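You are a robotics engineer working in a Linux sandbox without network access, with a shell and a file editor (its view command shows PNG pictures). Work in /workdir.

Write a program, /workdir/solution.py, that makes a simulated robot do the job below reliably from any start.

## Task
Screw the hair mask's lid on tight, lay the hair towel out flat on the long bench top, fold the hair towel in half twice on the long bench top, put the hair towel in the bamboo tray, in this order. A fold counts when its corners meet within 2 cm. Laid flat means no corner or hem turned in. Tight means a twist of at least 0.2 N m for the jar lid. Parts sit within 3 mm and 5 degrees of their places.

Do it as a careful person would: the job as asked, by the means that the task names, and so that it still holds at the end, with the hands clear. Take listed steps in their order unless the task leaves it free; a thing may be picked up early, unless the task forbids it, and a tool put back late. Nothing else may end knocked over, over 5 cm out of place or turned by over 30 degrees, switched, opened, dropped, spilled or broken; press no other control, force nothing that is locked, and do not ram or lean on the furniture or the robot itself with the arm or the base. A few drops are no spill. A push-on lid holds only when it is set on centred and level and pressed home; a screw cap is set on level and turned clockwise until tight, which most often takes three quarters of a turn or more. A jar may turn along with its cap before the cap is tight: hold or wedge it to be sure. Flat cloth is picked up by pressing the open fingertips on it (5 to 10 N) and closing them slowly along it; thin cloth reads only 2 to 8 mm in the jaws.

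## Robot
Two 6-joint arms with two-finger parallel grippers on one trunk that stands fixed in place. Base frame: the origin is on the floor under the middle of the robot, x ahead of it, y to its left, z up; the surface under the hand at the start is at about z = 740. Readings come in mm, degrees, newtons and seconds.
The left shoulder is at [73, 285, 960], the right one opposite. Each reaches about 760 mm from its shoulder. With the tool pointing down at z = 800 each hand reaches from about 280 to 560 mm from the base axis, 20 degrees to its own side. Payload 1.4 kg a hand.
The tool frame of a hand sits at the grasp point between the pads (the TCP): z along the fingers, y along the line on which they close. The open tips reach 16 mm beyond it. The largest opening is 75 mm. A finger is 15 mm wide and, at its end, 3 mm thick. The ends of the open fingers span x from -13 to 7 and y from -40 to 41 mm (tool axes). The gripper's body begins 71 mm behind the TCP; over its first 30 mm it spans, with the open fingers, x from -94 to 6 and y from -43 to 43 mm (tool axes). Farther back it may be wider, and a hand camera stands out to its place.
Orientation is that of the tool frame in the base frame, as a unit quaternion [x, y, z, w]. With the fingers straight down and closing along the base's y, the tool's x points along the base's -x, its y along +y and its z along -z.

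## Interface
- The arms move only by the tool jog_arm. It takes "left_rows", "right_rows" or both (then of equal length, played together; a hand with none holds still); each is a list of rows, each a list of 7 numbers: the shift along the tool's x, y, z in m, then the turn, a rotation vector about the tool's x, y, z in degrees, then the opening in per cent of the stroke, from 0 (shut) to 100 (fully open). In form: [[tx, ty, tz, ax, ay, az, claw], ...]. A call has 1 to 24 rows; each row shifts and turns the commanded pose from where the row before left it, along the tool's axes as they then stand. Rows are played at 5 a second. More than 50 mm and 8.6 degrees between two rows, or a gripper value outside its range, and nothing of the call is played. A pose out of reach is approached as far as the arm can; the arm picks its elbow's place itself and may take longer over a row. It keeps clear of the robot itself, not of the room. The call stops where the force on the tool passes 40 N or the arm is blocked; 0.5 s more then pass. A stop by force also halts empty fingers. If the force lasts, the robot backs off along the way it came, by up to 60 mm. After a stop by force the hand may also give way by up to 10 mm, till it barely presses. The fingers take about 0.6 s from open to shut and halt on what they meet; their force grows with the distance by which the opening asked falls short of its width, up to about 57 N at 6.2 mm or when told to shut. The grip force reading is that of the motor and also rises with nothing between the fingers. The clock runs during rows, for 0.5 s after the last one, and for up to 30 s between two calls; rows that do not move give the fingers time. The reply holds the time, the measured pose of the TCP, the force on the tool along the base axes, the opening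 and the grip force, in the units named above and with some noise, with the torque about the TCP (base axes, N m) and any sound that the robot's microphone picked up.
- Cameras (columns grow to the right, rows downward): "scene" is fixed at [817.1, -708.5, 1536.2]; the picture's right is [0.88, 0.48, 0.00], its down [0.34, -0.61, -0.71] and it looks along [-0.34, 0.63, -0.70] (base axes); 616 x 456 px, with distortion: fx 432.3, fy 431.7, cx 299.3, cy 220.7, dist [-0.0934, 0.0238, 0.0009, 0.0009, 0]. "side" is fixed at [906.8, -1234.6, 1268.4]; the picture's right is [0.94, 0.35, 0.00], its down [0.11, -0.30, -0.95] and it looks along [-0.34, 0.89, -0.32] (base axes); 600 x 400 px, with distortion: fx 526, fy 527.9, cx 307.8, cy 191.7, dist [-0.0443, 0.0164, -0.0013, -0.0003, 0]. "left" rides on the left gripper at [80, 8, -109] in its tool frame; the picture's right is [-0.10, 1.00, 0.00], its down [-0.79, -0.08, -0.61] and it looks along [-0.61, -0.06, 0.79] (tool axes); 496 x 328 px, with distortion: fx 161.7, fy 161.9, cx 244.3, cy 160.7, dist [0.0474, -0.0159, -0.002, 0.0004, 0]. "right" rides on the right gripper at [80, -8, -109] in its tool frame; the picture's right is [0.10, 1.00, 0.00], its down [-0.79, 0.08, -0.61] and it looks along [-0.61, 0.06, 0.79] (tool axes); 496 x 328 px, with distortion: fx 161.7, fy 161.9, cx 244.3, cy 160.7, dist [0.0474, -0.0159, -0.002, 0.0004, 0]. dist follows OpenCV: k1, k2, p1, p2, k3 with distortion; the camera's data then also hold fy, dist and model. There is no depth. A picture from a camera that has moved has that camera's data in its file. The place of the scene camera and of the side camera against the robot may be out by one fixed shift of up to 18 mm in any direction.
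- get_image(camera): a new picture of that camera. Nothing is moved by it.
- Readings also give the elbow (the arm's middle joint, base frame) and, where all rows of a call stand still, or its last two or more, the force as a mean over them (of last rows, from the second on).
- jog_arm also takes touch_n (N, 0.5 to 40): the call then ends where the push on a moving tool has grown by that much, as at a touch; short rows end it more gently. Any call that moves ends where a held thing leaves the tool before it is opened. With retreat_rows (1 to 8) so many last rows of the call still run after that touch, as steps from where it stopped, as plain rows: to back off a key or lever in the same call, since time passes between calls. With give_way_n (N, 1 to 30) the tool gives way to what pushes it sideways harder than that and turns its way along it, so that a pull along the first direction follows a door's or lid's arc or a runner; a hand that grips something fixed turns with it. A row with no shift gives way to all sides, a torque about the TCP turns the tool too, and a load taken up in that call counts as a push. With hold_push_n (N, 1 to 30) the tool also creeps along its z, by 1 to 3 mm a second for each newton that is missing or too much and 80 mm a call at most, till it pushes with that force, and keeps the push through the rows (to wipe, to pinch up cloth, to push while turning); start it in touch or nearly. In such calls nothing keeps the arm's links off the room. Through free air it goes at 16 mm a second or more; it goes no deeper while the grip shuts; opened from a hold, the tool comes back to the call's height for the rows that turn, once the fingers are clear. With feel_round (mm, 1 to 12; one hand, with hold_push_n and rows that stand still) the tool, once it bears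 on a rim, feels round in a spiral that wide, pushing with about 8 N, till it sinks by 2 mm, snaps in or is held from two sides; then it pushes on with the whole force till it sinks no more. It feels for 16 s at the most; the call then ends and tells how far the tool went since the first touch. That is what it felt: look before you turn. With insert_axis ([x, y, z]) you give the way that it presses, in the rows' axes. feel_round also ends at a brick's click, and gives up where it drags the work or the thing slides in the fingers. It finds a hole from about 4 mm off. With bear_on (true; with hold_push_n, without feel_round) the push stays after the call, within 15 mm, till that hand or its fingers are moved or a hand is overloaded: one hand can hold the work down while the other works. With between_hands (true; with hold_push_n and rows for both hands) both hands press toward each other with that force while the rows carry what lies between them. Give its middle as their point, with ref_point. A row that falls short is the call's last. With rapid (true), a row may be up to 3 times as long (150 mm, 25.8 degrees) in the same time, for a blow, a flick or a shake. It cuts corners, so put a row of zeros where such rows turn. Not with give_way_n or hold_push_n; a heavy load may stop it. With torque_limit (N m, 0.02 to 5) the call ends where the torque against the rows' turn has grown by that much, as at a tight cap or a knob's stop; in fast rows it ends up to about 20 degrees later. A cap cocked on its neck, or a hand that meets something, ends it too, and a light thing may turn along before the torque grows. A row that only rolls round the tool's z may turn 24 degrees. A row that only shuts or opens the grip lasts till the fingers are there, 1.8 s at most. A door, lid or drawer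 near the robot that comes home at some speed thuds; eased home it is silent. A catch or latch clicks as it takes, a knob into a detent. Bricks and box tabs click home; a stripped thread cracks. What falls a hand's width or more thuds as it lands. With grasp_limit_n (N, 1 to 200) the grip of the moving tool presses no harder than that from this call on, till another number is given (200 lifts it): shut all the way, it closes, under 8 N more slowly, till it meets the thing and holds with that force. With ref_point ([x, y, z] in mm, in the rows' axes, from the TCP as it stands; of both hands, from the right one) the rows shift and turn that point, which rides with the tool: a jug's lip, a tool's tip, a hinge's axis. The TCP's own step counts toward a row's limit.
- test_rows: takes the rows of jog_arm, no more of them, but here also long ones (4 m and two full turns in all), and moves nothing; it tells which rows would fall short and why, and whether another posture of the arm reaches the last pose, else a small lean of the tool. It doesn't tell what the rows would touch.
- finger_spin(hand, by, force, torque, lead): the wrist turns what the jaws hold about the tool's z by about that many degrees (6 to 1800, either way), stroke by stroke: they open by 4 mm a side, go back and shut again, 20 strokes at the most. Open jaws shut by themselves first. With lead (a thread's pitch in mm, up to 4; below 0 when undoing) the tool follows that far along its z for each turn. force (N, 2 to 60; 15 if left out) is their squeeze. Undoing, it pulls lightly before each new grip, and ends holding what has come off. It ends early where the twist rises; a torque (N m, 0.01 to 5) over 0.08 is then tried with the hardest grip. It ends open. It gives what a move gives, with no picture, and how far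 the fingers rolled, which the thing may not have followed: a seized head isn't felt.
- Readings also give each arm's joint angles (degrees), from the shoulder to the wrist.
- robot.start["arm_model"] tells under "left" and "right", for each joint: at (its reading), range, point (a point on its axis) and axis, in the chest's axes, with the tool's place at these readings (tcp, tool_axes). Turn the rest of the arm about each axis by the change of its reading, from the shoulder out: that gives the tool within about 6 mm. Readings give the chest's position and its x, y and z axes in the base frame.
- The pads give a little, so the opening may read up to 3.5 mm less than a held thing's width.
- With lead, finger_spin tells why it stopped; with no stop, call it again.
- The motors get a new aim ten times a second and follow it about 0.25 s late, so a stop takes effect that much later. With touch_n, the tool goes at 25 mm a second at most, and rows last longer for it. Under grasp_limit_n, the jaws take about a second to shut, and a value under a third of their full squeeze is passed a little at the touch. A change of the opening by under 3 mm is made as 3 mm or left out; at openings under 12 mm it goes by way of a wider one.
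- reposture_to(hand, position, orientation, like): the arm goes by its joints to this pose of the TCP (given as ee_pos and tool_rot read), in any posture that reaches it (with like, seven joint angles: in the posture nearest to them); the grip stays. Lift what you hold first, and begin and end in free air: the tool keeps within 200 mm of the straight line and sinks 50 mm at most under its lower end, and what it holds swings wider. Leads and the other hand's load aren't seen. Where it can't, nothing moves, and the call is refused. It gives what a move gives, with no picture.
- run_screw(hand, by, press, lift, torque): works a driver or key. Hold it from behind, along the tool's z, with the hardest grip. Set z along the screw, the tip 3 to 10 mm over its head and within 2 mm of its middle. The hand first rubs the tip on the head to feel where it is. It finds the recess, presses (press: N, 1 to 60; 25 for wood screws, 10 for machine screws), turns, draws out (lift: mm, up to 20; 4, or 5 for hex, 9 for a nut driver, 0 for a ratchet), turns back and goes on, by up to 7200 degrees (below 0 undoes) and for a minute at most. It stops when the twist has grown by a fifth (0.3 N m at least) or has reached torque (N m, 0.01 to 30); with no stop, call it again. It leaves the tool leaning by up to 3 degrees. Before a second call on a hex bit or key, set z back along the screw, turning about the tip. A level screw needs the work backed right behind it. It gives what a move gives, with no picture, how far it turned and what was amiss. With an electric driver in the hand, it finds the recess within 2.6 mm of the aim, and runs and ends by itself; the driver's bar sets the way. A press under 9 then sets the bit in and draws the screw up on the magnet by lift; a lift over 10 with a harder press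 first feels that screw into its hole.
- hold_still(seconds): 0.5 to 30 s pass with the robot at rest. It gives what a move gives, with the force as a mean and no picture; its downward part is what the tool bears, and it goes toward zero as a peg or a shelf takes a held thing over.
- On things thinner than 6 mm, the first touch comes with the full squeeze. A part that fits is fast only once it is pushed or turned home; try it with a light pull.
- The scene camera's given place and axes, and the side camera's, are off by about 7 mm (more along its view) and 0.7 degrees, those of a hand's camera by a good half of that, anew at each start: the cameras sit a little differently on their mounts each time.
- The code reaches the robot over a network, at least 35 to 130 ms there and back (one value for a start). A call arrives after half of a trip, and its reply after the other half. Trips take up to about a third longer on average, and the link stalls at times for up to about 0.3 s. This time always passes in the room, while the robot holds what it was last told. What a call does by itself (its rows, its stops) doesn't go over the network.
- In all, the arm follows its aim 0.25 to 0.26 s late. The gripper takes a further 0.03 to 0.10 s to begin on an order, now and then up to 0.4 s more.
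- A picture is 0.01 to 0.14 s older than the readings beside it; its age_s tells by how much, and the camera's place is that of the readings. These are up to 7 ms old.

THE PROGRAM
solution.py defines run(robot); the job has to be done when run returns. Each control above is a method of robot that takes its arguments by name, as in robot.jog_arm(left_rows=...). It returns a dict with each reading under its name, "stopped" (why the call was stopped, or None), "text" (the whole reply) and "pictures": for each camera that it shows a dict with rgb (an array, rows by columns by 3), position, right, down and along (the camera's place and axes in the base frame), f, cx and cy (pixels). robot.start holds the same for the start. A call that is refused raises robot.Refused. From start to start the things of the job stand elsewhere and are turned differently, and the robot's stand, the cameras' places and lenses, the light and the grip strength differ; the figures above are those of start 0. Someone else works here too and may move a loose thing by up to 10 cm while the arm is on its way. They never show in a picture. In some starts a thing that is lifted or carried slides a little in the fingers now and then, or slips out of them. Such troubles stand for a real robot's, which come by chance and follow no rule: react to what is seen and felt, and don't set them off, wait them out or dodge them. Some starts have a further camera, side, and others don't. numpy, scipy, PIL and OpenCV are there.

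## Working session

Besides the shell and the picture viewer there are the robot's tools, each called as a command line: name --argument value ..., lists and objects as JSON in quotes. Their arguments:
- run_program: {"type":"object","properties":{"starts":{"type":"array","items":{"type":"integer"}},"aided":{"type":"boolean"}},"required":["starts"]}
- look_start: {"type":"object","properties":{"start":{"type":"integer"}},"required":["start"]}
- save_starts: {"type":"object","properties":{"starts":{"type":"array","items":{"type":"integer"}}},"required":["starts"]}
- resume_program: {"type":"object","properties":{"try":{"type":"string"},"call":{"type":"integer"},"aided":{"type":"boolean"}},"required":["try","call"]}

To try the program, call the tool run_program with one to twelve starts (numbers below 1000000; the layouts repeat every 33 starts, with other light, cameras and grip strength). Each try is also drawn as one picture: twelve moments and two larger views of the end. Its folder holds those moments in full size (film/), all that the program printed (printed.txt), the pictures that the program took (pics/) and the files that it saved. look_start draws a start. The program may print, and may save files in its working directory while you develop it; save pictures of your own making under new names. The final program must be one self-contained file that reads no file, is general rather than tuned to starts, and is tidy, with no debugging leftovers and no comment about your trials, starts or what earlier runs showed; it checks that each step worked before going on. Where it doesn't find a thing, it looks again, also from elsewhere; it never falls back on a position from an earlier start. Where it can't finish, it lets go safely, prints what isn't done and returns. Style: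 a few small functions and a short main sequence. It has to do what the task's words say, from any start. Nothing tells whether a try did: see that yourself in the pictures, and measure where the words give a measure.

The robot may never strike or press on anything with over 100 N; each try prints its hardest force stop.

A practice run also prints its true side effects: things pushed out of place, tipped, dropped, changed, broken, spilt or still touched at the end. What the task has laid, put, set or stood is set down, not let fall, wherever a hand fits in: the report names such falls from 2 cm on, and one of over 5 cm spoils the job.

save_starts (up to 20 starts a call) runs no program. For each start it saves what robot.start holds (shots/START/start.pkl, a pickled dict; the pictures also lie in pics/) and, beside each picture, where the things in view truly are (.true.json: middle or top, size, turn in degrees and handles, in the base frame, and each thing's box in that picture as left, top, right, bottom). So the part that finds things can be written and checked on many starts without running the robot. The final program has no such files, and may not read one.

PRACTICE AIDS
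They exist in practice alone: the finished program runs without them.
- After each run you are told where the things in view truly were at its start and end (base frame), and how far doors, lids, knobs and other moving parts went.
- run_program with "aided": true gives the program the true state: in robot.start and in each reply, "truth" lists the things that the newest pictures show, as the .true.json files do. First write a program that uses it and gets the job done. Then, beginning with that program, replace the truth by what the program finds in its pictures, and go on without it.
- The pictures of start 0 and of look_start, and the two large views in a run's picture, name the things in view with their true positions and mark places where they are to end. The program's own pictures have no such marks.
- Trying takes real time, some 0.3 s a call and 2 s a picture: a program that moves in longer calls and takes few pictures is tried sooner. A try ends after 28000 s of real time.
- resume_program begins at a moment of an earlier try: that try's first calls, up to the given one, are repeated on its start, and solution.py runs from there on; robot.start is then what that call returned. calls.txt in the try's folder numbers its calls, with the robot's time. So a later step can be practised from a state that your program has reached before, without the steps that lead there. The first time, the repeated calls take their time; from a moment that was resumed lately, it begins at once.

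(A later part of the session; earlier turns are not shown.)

View /tmp/a.png

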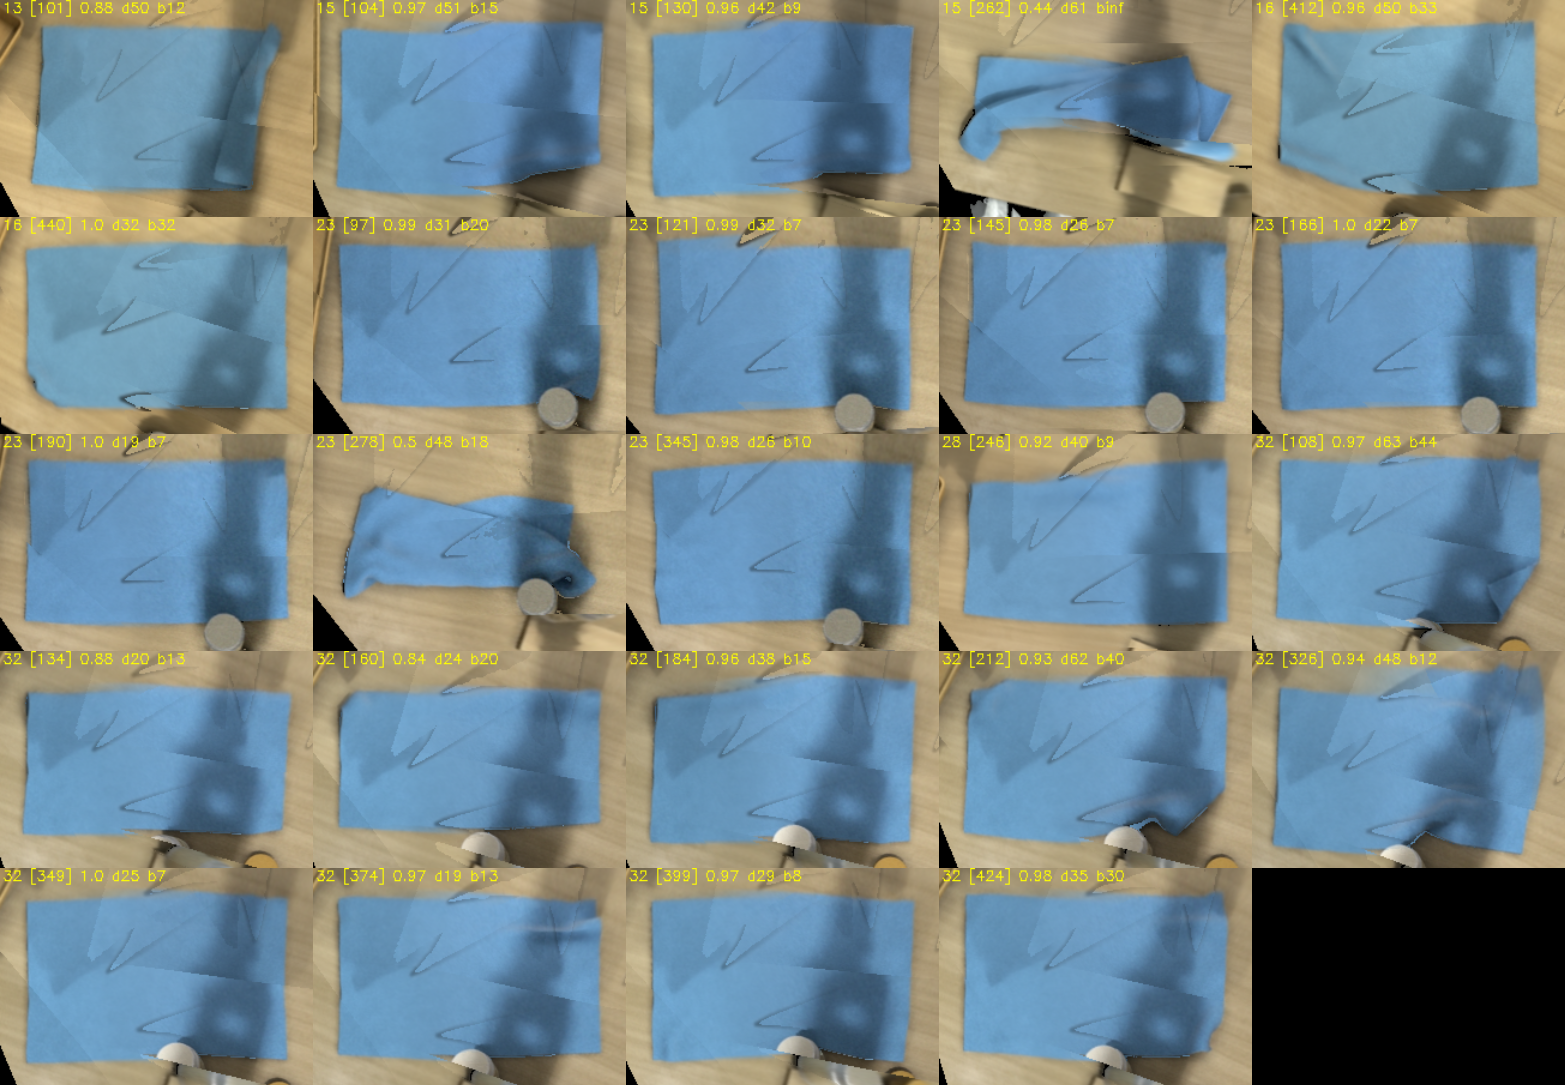

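```bash
cd /workdir; wc -l dev/src/*.py; cat dev/src/a_core.py dev/src/b_sight.py
```

```text
  338 dev/src/a_core.py
  319 dev/src/b_sight.py
   93 dev/src/c_room.py
  256 dev/src/d_jar.py
  360 dev/src/e_towel.py
  246 dev/src/f_fold.py
   39 dev/src/g_main.py
 1651 total
"""Screw the hair mask's lid on, lay the towel flat, fold it twice and put it in the tray.

Lengths are in mm and angles in degrees, in the robot's base frame.
"""
import itertools
import re

import cv2
import numpy as np
from scipy.ndimage import map_coordinates
from scipy.optimize import least_squares
from scipy.spatial.transform import Rotation

BENCH_Z = 740.0
UP = np.array([0.0, 0.0, 1.0])


class Trouble(Exception):
    """A step cannot be carried out."""


# ------------------------------------------------------------------ geometry

def turn(axis, degrees):
    """Rotation matrix about the x (0), y (1) or z (2) axis."""
    c, s = np.cos(np.radians(degrees)), np.sin(np.radians(degrees))
    i, j = (axis + 1) % 3, (axis + 2) % 3
    m = np.eye(3)
    m[i, i], m[i, j], m[j, i], m[j, j] = c, -s, s, c
    return m


def rotation(vector):
    return Rotation.from_rotvec(vector, degrees=True).as_matrix()


def rotation_vector(matrix):
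    return Rotation.from_matrix(matrix).as_rotvec(degrees=True)


def norm(v):
    return np.linalg.norm(v, axis=-1)


def unit(v):
    return v / np.maximum(norm(v), 1e-9)[..., None]


def bearing(v):
    return np.degrees(np.arctan2(v[1], v[0]))


def heading(degrees):
    return turn(2, degrees)[:, 0]


def wrap(degrees, period=360):
    return (degrees + period / 2) % period - period / 2


def at(point, height):
    """The point at this height over the bench."""
    return np.array([point[0], point[1], BENCH_Z + height])


def flat(v):
    return np.array([v[0], v[1], 0.0])


# ---------------------------------------------------------------- kinematics

DOWN = np.diag([-1.0, 1.0, -1.0])
SHOULDER, UPPER_ARM, FOREARM, WRIST, ELBOW_BEND = 20.0, 264.0, 252.3, 73.9, 13.76
TOOL = np.array([44.0, 0.0, 166.4])
TIP = np.array([-3.0, 0.0, 16.0])
LOW = np.array([-140, -85, 24, -86, -84, -115])
HIGH = np.array([140, 112, 168, 86, 84, 115])
STIFFNESS = np.array([80, 80, 80, 10, 10, 10])
FRICTION = np.array([0.2, 0.55, 0.35, 0.25, 0.1, 0.33])


def wrist_turn(pitch, side, roll):
    return turn(1, -pitch) @ turn(0, side) @ turn(2, roll) @ DOWN


def chain(base, q):
    """Places and axes of the six joints, then the fingertips' place and the tool's axes."""
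    plane = turn(2, q[0])
    shoulder = base + plane[:, 0] * SHOULDER
    elbow = shoulder + plane @ turn(1, q[1])[:, 2] * UPPER_ARM
    wrist = elbow + plane @ turn(1, q[1] + q[2] - ELBOW_BEND)[:, 2] * FOREARM
    link = plane @ turn(1, q[1] + q[2] + q[3] - 180)
    centre = wrist - link[:, 2] * WRIST
    tool = link @ wrist_turn(0, q[4], q[5])
    places = np.array([base, shoulder, elbow, wrist, centre, centre])
    axes = np.array([UP, plane[:, 1], plane[:, 1], plane[:, 1], link[:, 0], -tool[:, 2]])
    return places, axes, centre + tool @ (TOOL + TIP), tool


def inverse(base, tip, tool):
    """Joint angles that put the fingertips there; beyond the reach the elbow is straight."""
    centre = tip - tool @ (TOOL + TIP) - base
    swing = bearing(centre)
    local = turn(2, -swing) @ tool
    side = np.degrees(np.arcsin(np.clip(local[1, 2], -1, 1)))
    pitch = np.degrees(np.arctan2(local[0, 2], -local[2, 2]))
    roll = bearing(wrist_turn(pitch, side, 0).T @ local @ [1, 0, 0] * [1, -1, 0])
    out = norm(centre[:2]) - SHOULDER - WRIST * np.sin(np.radians(pitch))
    up = centre[2] + WRIST * np.cos(np.radians(pitch))
    cosine = (out ** 2 + up ** 2 - UPPER_ARM ** 2 - FOREARM ** 2) / (2 * UPPER_ARM * FOREARM)
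    bend = np.arccos(np.clip(cosine, -1, 1))
    lean = np.degrees(np.arctan2(out, up)
                      - np.arctan2(FOREARM * np.sin(bend), UPPER_ARM + FOREARM * np.cos(bend)))
    elbow = np.degrees(bend) + ELBOW_BEND
    return np.array([swing, lean, elbow, 180 - pitch - lean - elbow, side, roll])


def leaning(yaw, tilt):
    """The tool pointing down and toward yaw, with both fingertips at one height."""
    return turn(2, yaw) @ turn(1, -tilt) @ DOWN


def yaw_of(tool):
    return bearing(tool[:, 1]) - 90


def tilt_of(tool):
    return np.degrees(np.arccos(np.clip(-tool[2, 2], -1, 1)))


class Arm:
    """One arm. Its poses are those of the point between the fingertips, as they truly are."""

    def __init__(self, name):
        self.name = name
        self.sign = 1 if name == 'left' else -1
        self.base = np.array([60.0, 300.0 * self.sign, 960.0])
        self.offset = np.zeros(6)
        self.grip = 75.0

    def read(self, reply):
        tool = Rotation.from_quat(reply[self.name + '_tool_rot']).as_matrix()
        self.read_pose = np.array(reply[self.name + '_ee_pos']), tool
        self.q = inverse(self.base, self.read_pose[0] + tool @ TIP, tool) + self.offset
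        self.tip, self.tool = chain(self.base, self.q)[2:]
        self.gap = reply[self.name + '_finger_gap']
        self.force = np.array(reply[self.name + '_contact_force'])
        self.torque = np.array(reply[self.name + '_wrist_torque'])

    def rest(self):
        """Take the measured pose as the commanded one."""
        self.sent, self.aim, self.trim = self.read_pose, self.q, np.zeros(6)

    def goal(self):
        return chain(self.base, self.aim)[2:]

    def leeway(self, q):
        """Degrees to the nearest joint limit."""
        return min((q - self.offset - LOW).min(), (HIGH - q + self.offset).min())

    def reaches(self, tip, tool, margin=2.0):
        return self.leeway(inverse(self.base, tip, tool)) > margin

    def pose(self, tip, pitch=0, roll=0, yaw=None, lift=0, side=0):
        """The pose with the pitch nearest to the one asked that is in reach, also when lifted."""
        for tilt in sorted(range(-20, 130), key=lambda other: abs(other - pitch)):
            tool = self.posed(tip, tilt, side, roll) if yaw is None else leaning(yaw, tilt)
            if self.reaches(tip, tool) and (not lift or self.reaches(tip + lift * UP, tool)):
                return tip, tool
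        raise Trouble('the %s hand cannot reach %s' % (self.name, tip.round()))

    def shifted(self, shift):
        """The aim moved by this much, with the wrist as it is where the reach allows."""
        return self.pose(self.goal()[0] + shift, round(180 - self.aim[1:4].sum()), self.aim[5], side=self.aim[4])

    def posed(self, tip, pitch, side=0.0, roll=0.0):
        """The tool's axes for wrist angles given against the arm's own plane."""
        wrist = wrist_turn(pitch, side, roll)
        way = (tip - self.base)[:2]
        skew = np.clip((wrist @ (TOOL + TIP))[1] / norm(way), -1, 1)
        return turn(2, bearing(way) - np.degrees(np.arcsin(skew))) @ wrist

    def line(self, start, end, shares):
        """Joint angles along the straight line between two postures."""
        tips = [chain(self.base, q)[2] for q in (start, end)]
        wrists = [np.array([180 - q[1:4].sum(), q[4], q[5]]) for q in (start, end)]
        path = []
        for share in shares:
            tip = tips[0] + share * (tips[1] - tips[0])
            wrist = wrists[0] + share * (wrists[1] - wrists[0])
            for extra in range(0, 60, 2):
                q = inverse(self.base, tip, self.posed(tip, *(wrist + [extra, 0, 0])))
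                if self.leeway(q) > min(0, self.leeway(start), self.leeway(end)) - 0.5:
                    break
            else:
                q = start + share * (end - start)
            path.append(q)
        return path

    def pushing(self, q, force):
        """How far the soft joints must be told beyond q to push with this force."""
        places, axes, tip, _ = chain(self.base, q)
        torques = np.cross(axes, (tip - places) / 1000) @ force
        return np.degrees(torques / STIFFNESS)

    def row(self, q, grip):
        """The row that takes the commanded pose to these joint angles."""
        tip, tool = chain(self.base, np.clip(q - self.offset, LOW - 2, HIGH + 2))[2:]
        place, (last_place, last_tool) = tip - tool @ TIP, self.sent
        shift, spin = last_tool.T @ (place - last_place), rotation_vector(last_tool.T @ tool)
        shift, spin = shift / max(1, norm(shift) / 49.5), spin / max(1, norm(spin) / 8.5)
        self.sent = last_place + last_tool @ shift, last_tool @ rotation(spin)
        return [*map(float, shift / 1000), *map(float, spin), float(np.clip(grip / 0.75, 0, 100))]


# -------------------------------------------------------------------- motion

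class Body:
    """Both arms, moved together."""

    def __init__(self, robot):
        self.robot = robot
        self.left, self.right = self.arms = Arm('left'), Arm('right')
        self.update(robot.start)
        for arm in self.arms:
            arm.rest()
            arm.grip = arm.gap if arm.gap > 15 else 0.0

    def other(self, arm):
        return self.left if arm is self.right else self.right

    def update(self, reply):
        self.reply = reply
        for arm in self.arms:
            arm.read(reply)

    def play(self, paths, **options):
        """Run lists of (joint angles, opening), one for each arm. True if nothing stopped it."""
        first = setbacks = 0
        while first < len(next(iter(paths.values()))):
            steps = {arm: [(arm.row(*step), arm.sent) for step in path[first:first + 24]]
                     for arm, path in paths.items()}
            self.update(self.robot.jog_arm(**options, **{
                arm.name + '_rows': [row for row, _ in steps[arm]] for arm in paths}))
            why = self.reply['stopped']
            short = dict(re.findall(r'(\w+) hand out of reach[^:]*: row (\d+)', self.reply['text']))
            if why and 'left the tool' not in why:
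                for arm in paths:
                    arm.rest()
                return False
            done = 24
            if why or short:
                # Thin cloth can read as lost while it is held, so the rest is played too.
                done = int(re.search(r'row (\d+)', why).group(1) if why else min(short.values(), key=int))
                setbacks += 1
                for arm in paths:
                    arm.sent = arm.read_pose if why or arm.name in short else steps[arm][done - 1][1]
            if setbacks > 8:
                for arm in paths:
                    arm.rest()
                raise Trouble('the arms cannot follow their way')
            first += max(1, done - bool(why))
        return True

    def allows(self, arm, tip, tool):
        """Whether the arm keeps clear of the robot itself in this pose."""
        tip, tool = chain(arm.base, inverse(arm.base, tip, tool) - arm.offset)[2:]
        place, axes = arm.sent
        row = [*axes.T @ (tip - tool @ TIP - place) / 1000, *rotation_vector(axes.T @ tool), 100]
        return 'would meet' not in self.robot.test_rows(**{arm.name + '_rows': [list(map(float, row))]})['text']

    def move(self, routes, speed=200.0, smooth=False, push=0.0, spin=37.5, opening=None, rows=1, **options):
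        """Take each arm along its route: a pose (tip, tool or None), or a list of poses."""
        legs = {}
        for arm, route in routes.items():
            stops = [arm.aim]
            for tip, tool in route if isinstance(route, list) else [route]:
                tool = chain(arm.base, stops[-1])[3] if tool is None else tool
                stops.append(inverse(arm.base, tip, tool))
                if arm.leeway(stops[-1]) < -3:
                    raise Trouble('the %s hand cannot reach %s' % (arm.name, tip.round()))
            legs[arm] = list(zip(stops, stops[1:]))
        lengths = np.max([[self.rows_needed(arm, *leg, speed, spin) for leg in legs[arm]]
                          for arm in legs], axis=0) + 1e-6
        count = max(rows, int(np.ceil(lengths.sum() * (1.5 if smooth else 1))))
        times = np.arange(1, count + 1) / count
        if smooth:
            times = times ** 2 * (3 - 2 * times)
        progress = np.interp(times * lengths.sum(), np.r_[0, lengths.cumsum()],
                             np.arange(len(lengths) + 1))
        paths = {}
        for arm in legs:
            paths[arm] = []
            grips = np.linspace(arm.grip, arm.grip if opening is None else opening, count + 1)[1:]
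            for along, arm.grip in zip(progress, grips):
                leg = min(int(along), len(lengths) - 1)
                q = arm.line(*legs[arm][leg], [along - leg])[0]
                moving = abs(q - arm.aim) > 0.03
                arm.trim = np.where(moving, FRICTION * np.sign(q - arm.aim), arm.trim)
                arm.aim = q
                paths[arm].append((q + arm.trim + arm.pushing(q, -push * UP), arm.grip))
        return self.play(paths, **options)

    @staticmethod
    def rows_needed(arm, start, end, speed, spin):
        poses = [chain(arm.base, q)[2:] for q in arm.line(start, end, np.linspace(0, 1, 5))]
        angle = 4 * max(norm(rotation_vector(a[1].T @ b[1])) for a, b in zip(poses, poses[1:]))
        return 5 * max(norm(poses[-1][0] - poses[0][0]) / speed, angle / spin)

    def settle(self, arms, within=1.5):
        """Creep on against the joints' friction till the readings agree with the aim."""
        for _ in range(4):
            late = [arm for arm in arms if norm(arm.goal()[0] - arm.tip) > within]
            if not late:
                return
            for arm in late:
                miss = arm.aim - arm.q
                held = arm.trim + miss
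                loose = FRICTION * np.sign(miss) * 0.8
                fresh = np.where(held * miss > loose * miss, held, loose)
                arm.trim = np.clip(np.where(abs(miss) > 0.08, fresh, arm.trim), -1.5, 1.5)
            self.play({arm: [(arm.aim + arm.trim, arm.grip)] for arm in late})

    def set_grip(self, openings, rows=1, push=0.0, **options):
        """Open or shut the fingers over so many rows, pushing down with this force."""
        paths = {}
        for arm, opening in openings.items():
            q = arm.aim + arm.trim + arm.pushing(arm.aim, -push * UP)
            paths[arm] = [(q, g) for g in np.linspace(arm.grip, opening, rows + 1)[1:]]
            arm.grip = opening
        return self.play(paths, **options)

    def press(self, arms, force):
        """Bear down with this force, without any other motion."""
        self.set_grip({arm: arm.grip for arm in arms}, 2, force)

    def wait(self, seconds):
        self.update(self.robot.hold_still(seconds=seconds))


# ------------------------------------------------------------------- cameras

class Camera:
    """A camera, fixed in the room or riding on an arm, with the error found in its mount."""

    def __init__(self, name, data, arm=None):
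        self.name, self.arm, self.error = name, arm, np.zeros(6)
        self.place, self.axes = given_pose(data)
        if arm:
            tcp, tool = arm.read_pose
            self.place, self.axes = tool.T @ (self.place - tcp) - TIP, tool.T @ self.axes

    def adapt(self, pictures, bench):
        """Learn how warm and how bright the bench top looks to this camera."""
        points = grid(bench.centre, 800, 12).reshape(-1, 3)
        points = points[bench.outside(points) < 0]
        seen = np.concatenate([p.colours(p.pixels(points)) for p in pictures if p.camera is self])
        seen = seen[warmth(seen) > 0.05]
        self.wood, self.light = np.median(warmth(seen)), np.percentile(seen.sum(-1), 70)


def given_pose(data):
    return np.array(data['position']), np.array([data['right'], data['down'], data['along']]).T


def warmth(rgb):
    """Above 0 for wood, about 0 for grey, well below 0 for the towel."""
    return (rgb[..., 0] - rgb[..., 2]) / (rgb.sum(-1) + 15)


# Corners of the parts of a hand that its own camera sees, in tool axes from the fingertips.
FINGER = np.array([[9, -1, 2], [9, 5, 2], [12, 25, -62], [12, 25, -95], [-35, -1, -85]])
PALM = np.array([[12, y, z] for y in (-44, 44) for z in (-79, -120)])


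class Picture:
    def __init__(self, camera, data):
        self.camera = camera
        self.rgb = cv2.GaussianBlur(np.asarray(data['rgb'], np.float32), (0, 0), 0.6)
        self.focal = np.array([data['f'], data.get('fy', data['f'])])
        self.middle = np.array([data['cx'], data['cy']])
        self.dist = np.array(data.get('dist', np.zeros(5)), float)
        if camera.arm:
            place, axes = given_pose(data)
            tool = axes @ camera.axes.T
            self.read_tip = place - tool @ camera.place
            self.q = inverse(camera.arm.base, self.read_tip, tool)
        self.locate()
        self.hand = np.zeros(self.rgb.shape[:2], np.uint8)
        if camera.arm:
            finger = FINGER + [0, camera.arm.gap / 2, 0]
            for part in finger, finger * [1, -1, 1], PALM:
                outline = self.pixels(self.tip + part @ self.tool.T).round().astype(np.int32)
                cv2.fillConvexPoly(self.hand, cv2.convexHull(outline), 1)

    def locate(self):
        camera, arm = self.camera, self.camera.arm
        self.tip, self.tool = chain(arm.base, self.q + arm.offset)[2:] if arm else (0, np.eye(3))
        self.place = self.tip + self.tool @ (camera.place + camera.error[:3])
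        self.axes = self.tool @ camera.axes @ rotation(camera.error[3:])

    def distorted(self, xy):
        k1, k2, p1, p2 = self.dist[:4]
        square = (xy ** 2).sum(-1, keepdims=True)
        return (xy * (1 + k1 * square + k2 * square ** 2) + [p2, p1] * (square + 2 * xy ** 2)
                + 2 * np.array([p1, p2]) * xy.prod(-1, keepdims=True))

    def pixels(self, points):
        """Where points show; those out of view come far outside the picture."""
        local = (points - self.place) @ self.axes
        xy = local[..., :2] / np.maximum(local[..., 2:], 0.1 * norm(local)[..., None])
        inside = norm(xy)[..., None] < 1.85
        return np.where(inside, self.distorted(xy) * self.focal, -1e4) + self.middle

    def local_rays(self, pixels):
        xy = seen = (pixels - self.middle) / self.focal
        for _ in range(6):
            xy = xy + seen - self.distorted(xy)
        return unit(np.concatenate([xy, np.ones_like(xy[..., :1])], -1))

    def rays(self, pixels):
        return self.local_rays(pixels) @ self.axes.T

    def colours(self, pixels):
        """The colours at these pixels, NaN outside the picture."""
        rows, columns = pixels[..., 1], pixels[..., 0]
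        return np.stack([map_coordinates(plane, [rows, columns], order=1, cval=np.nan)
                         for plane in self.rgb.transpose(2, 0, 1)], -1)

    def tint(self, rgb):
        """Warmth beyond that of the bench top; NaN where the dark robot is in the way."""
        tint, light = warmth(rgb) - self.camera.wood, rgb.sum(-1) / self.camera.light
        hidden = (light < 0.15) | ((light < 0.5) & (abs(tint - GREY_TINT) < 0.065))
        return np.where(hidden, np.nan, tint)

    def tints(self, points):
        pixels = self.pixels(points)
        hidden = map_coordinates(self.hand, [pixels[..., 1], pixels[..., 0]], order=0)
        return np.where(hidden, np.nan, self.tint(self.colours(pixels)))

    def sharpness(self, points):
        """Pixels for each square millimetre of a level surface at these points."""
        way = self.place - points
        return self.focal[0] ** 2 * abs(way[..., 2]) / norm(way) ** 3

    def edges(self, pixels, normal, feature, reach):
        """Near each pixel, where the feature falls most steeply along the normal, and how far."""
        steps = np.arange(-reach - 1.5, reach + 1.6, 0.5)
        line = pixels[:, None] + steps[:, None] * normal[:, None]
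        along = normal[:, None, ::-1] * [1, -1]
        profile = feature(sum(self.colours(line + k * along) for k in (-1, 0, 1)) / 3)
        fall = np.nan_to_num(profile[:, :-4] - profile[:, 4:])
        best = fall[:, 1:-1].argmax(1)
        before, peak, after = (fall[np.arange(len(best)), best + k] for k in range(3))
        shift = steps[best + 3] + (after - before) / np.maximum(8 * peak - 4 * (before + after), 1e-9)
        clear = (np.maximum(before, after) <= peak) & (np.minimum(before, after) > 0)
        return pixels + shift[:, None] * normal, np.where(clear, peak, 0)

    def normals(self, points, outward):
        """In the picture, the outward direction of a level edge through each point."""
        pixels = self.pixels(points)
        normal = unit(self.pixels(points + np.cross(UP, outward)) - pixels)[:, ::-1] * [1, -1]
        return normal * np.sign((normal * (self.pixels(points + outward) - pixels)).sum(1))[:, None]


# ------------------------------------------------------------ finding things

BENCH_SIZE, TRAY_SIZE, BOARD_SIZE = (810.0, 1400.0), (330.0, 220.0), (170.0, 80.0)
TRAY_HEIGHT, BOARD_HEIGHT = 30.0, 8.0
GREY_TINT, TRAY_TINT, TOWEL_TINT = -0.115, 0.08, -0.29


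def grid(centre, half, step, height=0.0):
    """Points of a square on a level; the first index runs along x and the second along y."""
    steps = np.arange(-(half // step), half // step + 1) * step
    return at(centre, height) + np.stack(np.meshgrid(steps, steps, [0], indexing='ij'), -1)[:, :, 0]


class Shape:
    """A level rectangle whose first side runs along its yaw; with a radius it grows round."""

    def __init__(self, centre, yaw=0.0, size=(0, 0), height=0.0, radius=0.0):
        self.centre, self.yaw, self.size = at(centre, height), yaw, np.array(size, float)
        self.height, self.radius, self.axes = height, radius, turn(2, yaw)[:, :2]

    def point(self, local):
        return self.centre + np.asarray(local) @ self.axes.T

    def outside(self, points):
        """How far points lie outside it; below 0 inside."""
        beyond = abs((points - self.centre) @ self.axes) - self.size / 2
        return norm(np.maximum(beyond, 0)) + np.minimum(beyond.max(-1), 0) - self.radius

    def outline(self, count):
        """So many points along each side, and the outward direction at each."""
        shares = np.linspace(-1, 1, count + 2)[1:-1, None]
        sides = np.array([[1, 0], [0, 1], [-1, 0], [0, -1]])
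        points = np.concatenate([side + shares * side[::-1] for side in sides]) * self.size / 2
        return self.point(points), np.repeat(sides, count, 0) @ self.axes.T


def blend(pictures, points, vote, doubt=0.03):
    """The pictures' votes for these points, weighed by sharpness; 0 where none sees them."""
    votes = np.array([vote(picture, points) for picture in pictures])
    weights = np.array([p.sharpness(points) for p in pictures]) * ~np.isnan(votes)
    return (np.nansum(votes * weights, 0) / (weights.sum(0) + doubt)).astype(np.float32)


def match(votes, points, band, size=(0, 0), radius=0.0, allowed=True):
    """The shape with the most votes just inside its outline and the fewest just outside."""
    step, height = points[1, 0, 0] - points[0, 0, 0], points[0, 0, 2] - BENCH_Z
    around = grid([0, 0], norm(np.array(size)) / 2 + radius + band, step)
    best = -np.inf, None
    for yaw in range(-90, 90, 2) if size[0] else [0]:
        outside = Shape([0, 0], yaw, size, radius=radius).outside(around)
        inner, outer = (np.clip(k * outside / step, 0, 1) * (abs(outside) < band) for k in (-1, 1))
        kernel = (inner / inner.sum() - outer / outer.sum()).astype(np.float32)
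        score = cv2.filter2D(votes, -1, kernel, borderType=cv2.BORDER_CONSTANT) * allowed
        if score.max() > best[0]:
            best = score.max(), Shape(points.reshape(-1, 3)[score.argmax()], yaw, size, height, radius)
    return best


def like(tint):
    """A vote that is 1 for this tint, and -1 for the bench top and for what is far from both."""
    return lambda picture, points: np.clip(1.4 - 3 * abs(picture.tints(points) / tint - 1), -1, 1)


def find_bench(pictures):
    def wooden(picture, points):
        seen = picture.colours(picture.pixels(points))
        return np.where(seen.sum(-1) > 150, np.clip(warmth(seen) / 0.05 - 1.3, -1, 1), np.nan)

    points = grid([400, 100], 1600, 16)
    return match(blend(pictures, points, wooden, 0.003), points, 80, BENCH_SIZE)[1]


def find_tray(pictures, bench):
    points = grid(bench.centre, 780, 5, 0.6 * TRAY_HEIGHT)
    on_bench = bench.outside(points)
    votes = blend(pictures, points, like(TRAY_TINT))
    score, tray = match(votes, points, 30, TRAY_SIZE, allowed=on_bench < -80)
    return Shape(tray.centre, tray.yaw, TRAY_SIZE, TRAY_HEIGHT) if score > 0.5 else None


def find_board(pictures, bench, tray):
    """The board has the bench's colour, but it is paler and has sharp edges."""
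    def paler(picture, points):
        seen = picture.colours(picture.pixels(points))
        wood = (abs(picture.tint(seen)) < 0.04).astype(np.float32)
        light = np.log(np.nan_to_num(seen.sum(-1)) + 1) * wood
        around = cv2.blur(light, (9, 9)) / (cv2.blur(wood, (9, 9)) + 1e-6)
        return np.where(wood > 0, np.clip((light - around) / 0.07, -1, 1), np.nan)

    points = grid([350, 0], 720, 3, BOARD_HEIGHT)
    votes = blend([picture for picture in pictures if picture.camera.arm], points, paler)
    votes *= (bench.outside(points) < -15) & (tray.outside(points) > 30)
    score, board = match(votes, points, 9, BOARD_SIZE)
    return board if score > 0.4 else None


class Round:
    """A round thing: its tint and the rings (radius, height) that make its outline."""

    def __init__(self, name, tint, width, rings):
        self.name, self.tint, self.width, self.rings = name, tint, width, rings
        self.top_radius, self.height = rings[0]

    def search(self, pictures, near, half, allowed):
        """Its rough place within a square, or None."""
        points = grid(near, half, 3, self.height + 2)
        votes = blend(pictures, points, like(self.tint))
        score, shape = match(votes, points, 12, radius=self.top_radius, allowed=allowed(points))
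        return at(shape.centre, 0) if score > 0.6 else None

    def measure(self, picture, foot):
        """The middle of its foot by its outline in one picture, or None."""
        circle = np.array([heading(angle) for angle in range(0, 360, 5)])
        normal, sign = circle[::2, :2], np.sign(self.tint)
        rings = np.concatenate([radius * circle + height * UP for radius, height in self.rings])
        for reach in (9, 5, 3):
            outline = rings[(picture.pixels(foot + rings) @ normal.T).argmax(0)]
            pixels, fall = picture.edges(picture.pixels(foot + outline), normal,
                                         lambda rgb: sign * picture.tint(rgb), reach)
            inner = picture.tint(picture.colours(pixels - 2.5 * normal))
            outer = picture.tint(picture.colours(pixels + 2.5 * normal))
            good = (fall > 0.015) & (abs(inner / self.tint - 1) < 0.6) & (abs(outer) < 0.045)
            if good.sum() < 14:
                return None

            def misfit(shift):
                seen = picture.pixels(foot + flat(shift) + outline)
                return ((seen - pixels) * normal).sum(1)[good]

            foot = foot + flat(least_squares(misfit, [0, 0], loss='soft_l1').x)
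        return foot


JAR = Round('jar', -0.07, 56, [(25, 56), (28, 44), (28, 40)])
LID = Round('lid', 0.12, 58, [(29, 14), (29, 0)])


# --------------------------------------------------------------- calibration

# How far the joints (degrees), a camera's mount (mm, degrees) and the fingertips (mm) may be out.
ARM_DOUBT = np.array([1.5, 2.0, 2.0, 3.0, 3.0, 3.0, 2.5, 2.5, 2.5, 0.3, 0.3, 0.3])
TIP_DOUBT = 4.0
PLAY = 0.35


def bench_edges(picture, bench, reach):
    """Rays (camera axes) to the edges of the bench top, with each one's place on the outline."""
    points, outward = bench.outline(70)
    normal = picture.normals(points, outward)
    pixels, fall = picture.edges(picture.pixels(points), normal, warmth, reach)
    inner, outer = (picture.colours(pixels + k * normal) for k in (-3, 3))
    good = ((fall > 0.02) & (warmth(inner) > 0.07) & (warmth(outer) < 0.6 * warmth(inner))
            & (warmth(outer) > -0.1) & (outer.sum(-1) > 0.5 * inner.sum(-1))
            & (((points - picture.place) * outward).sum(1) > 0))
    return np.flatnonzero(good), picture.local_rays(pixels[good])


def edge_misfit(picture, points, outward, rays, slack):
    """How far the rays miss the edges, less what the play in the joints explains."""
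    planes = unit(np.cross(points - picture.place, np.cross(UP, outward))) @ picture.axes
    miss = (planes * rays).sum(1) * picture.focal[0]
    weight = 1 / np.sqrt(1 + abs(miss) / slack)
    lever = np.cross(rays, planes) * weight[:, None] * picture.focal[0] * np.radians(PLAY)
    play = np.linalg.solve(lever.T @ lever + np.eye(3), lever.T @ (weight * miss))
    return np.r_[weight * miss - lever @ play, play, (picture.tip - picture.read_tip) / TIP_DOUBT]


def calibrate(pictures, rough):
    """Fit the bench, the joints' offsets and the hand cameras' mounts to the bench's edges."""
    cameras = list(dict.fromkeys(picture.camera for picture in pictures))

    def assume(x):
        for camera, errors in zip(cameras, x[3:].reshape(-1, 12) * ARM_DOUBT):
            camera.arm.offset, camera.error = errors[:6], errors[6:]
        for picture in pictures:
            picture.locate()
        return Shape(rough.centre[:2] + 10 * x[:2], rough.yaw + x[2], BENCH_SIZE)

    def misfit(x):
        points, outward = assume(x).outline(70)
        return np.concatenate([x[3:], x[:3] / 5] + [
            edge_misfit(picture, points[index], outward[index], rays, reach / 4)
            for picture, (index, rays) in zip(pictures, found)])

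    x = np.zeros(3 + 12 * len(cameras))
    for reach in (24, 24, 14, 14, 7, 7, 4, 4, 4):
        bench = assume(x)
        found = [bench_edges(picture, bench, reach) for picture in pictures]
        misses = misfit(x)
        slopes = [(misfit(x + step) - misses) / 0.01 for step in 0.01 * np.eye(len(x))]
        x = x - np.linalg.lstsq(np.transpose(slopes), misses, rcond=None)[0]
    return assume(x)
```

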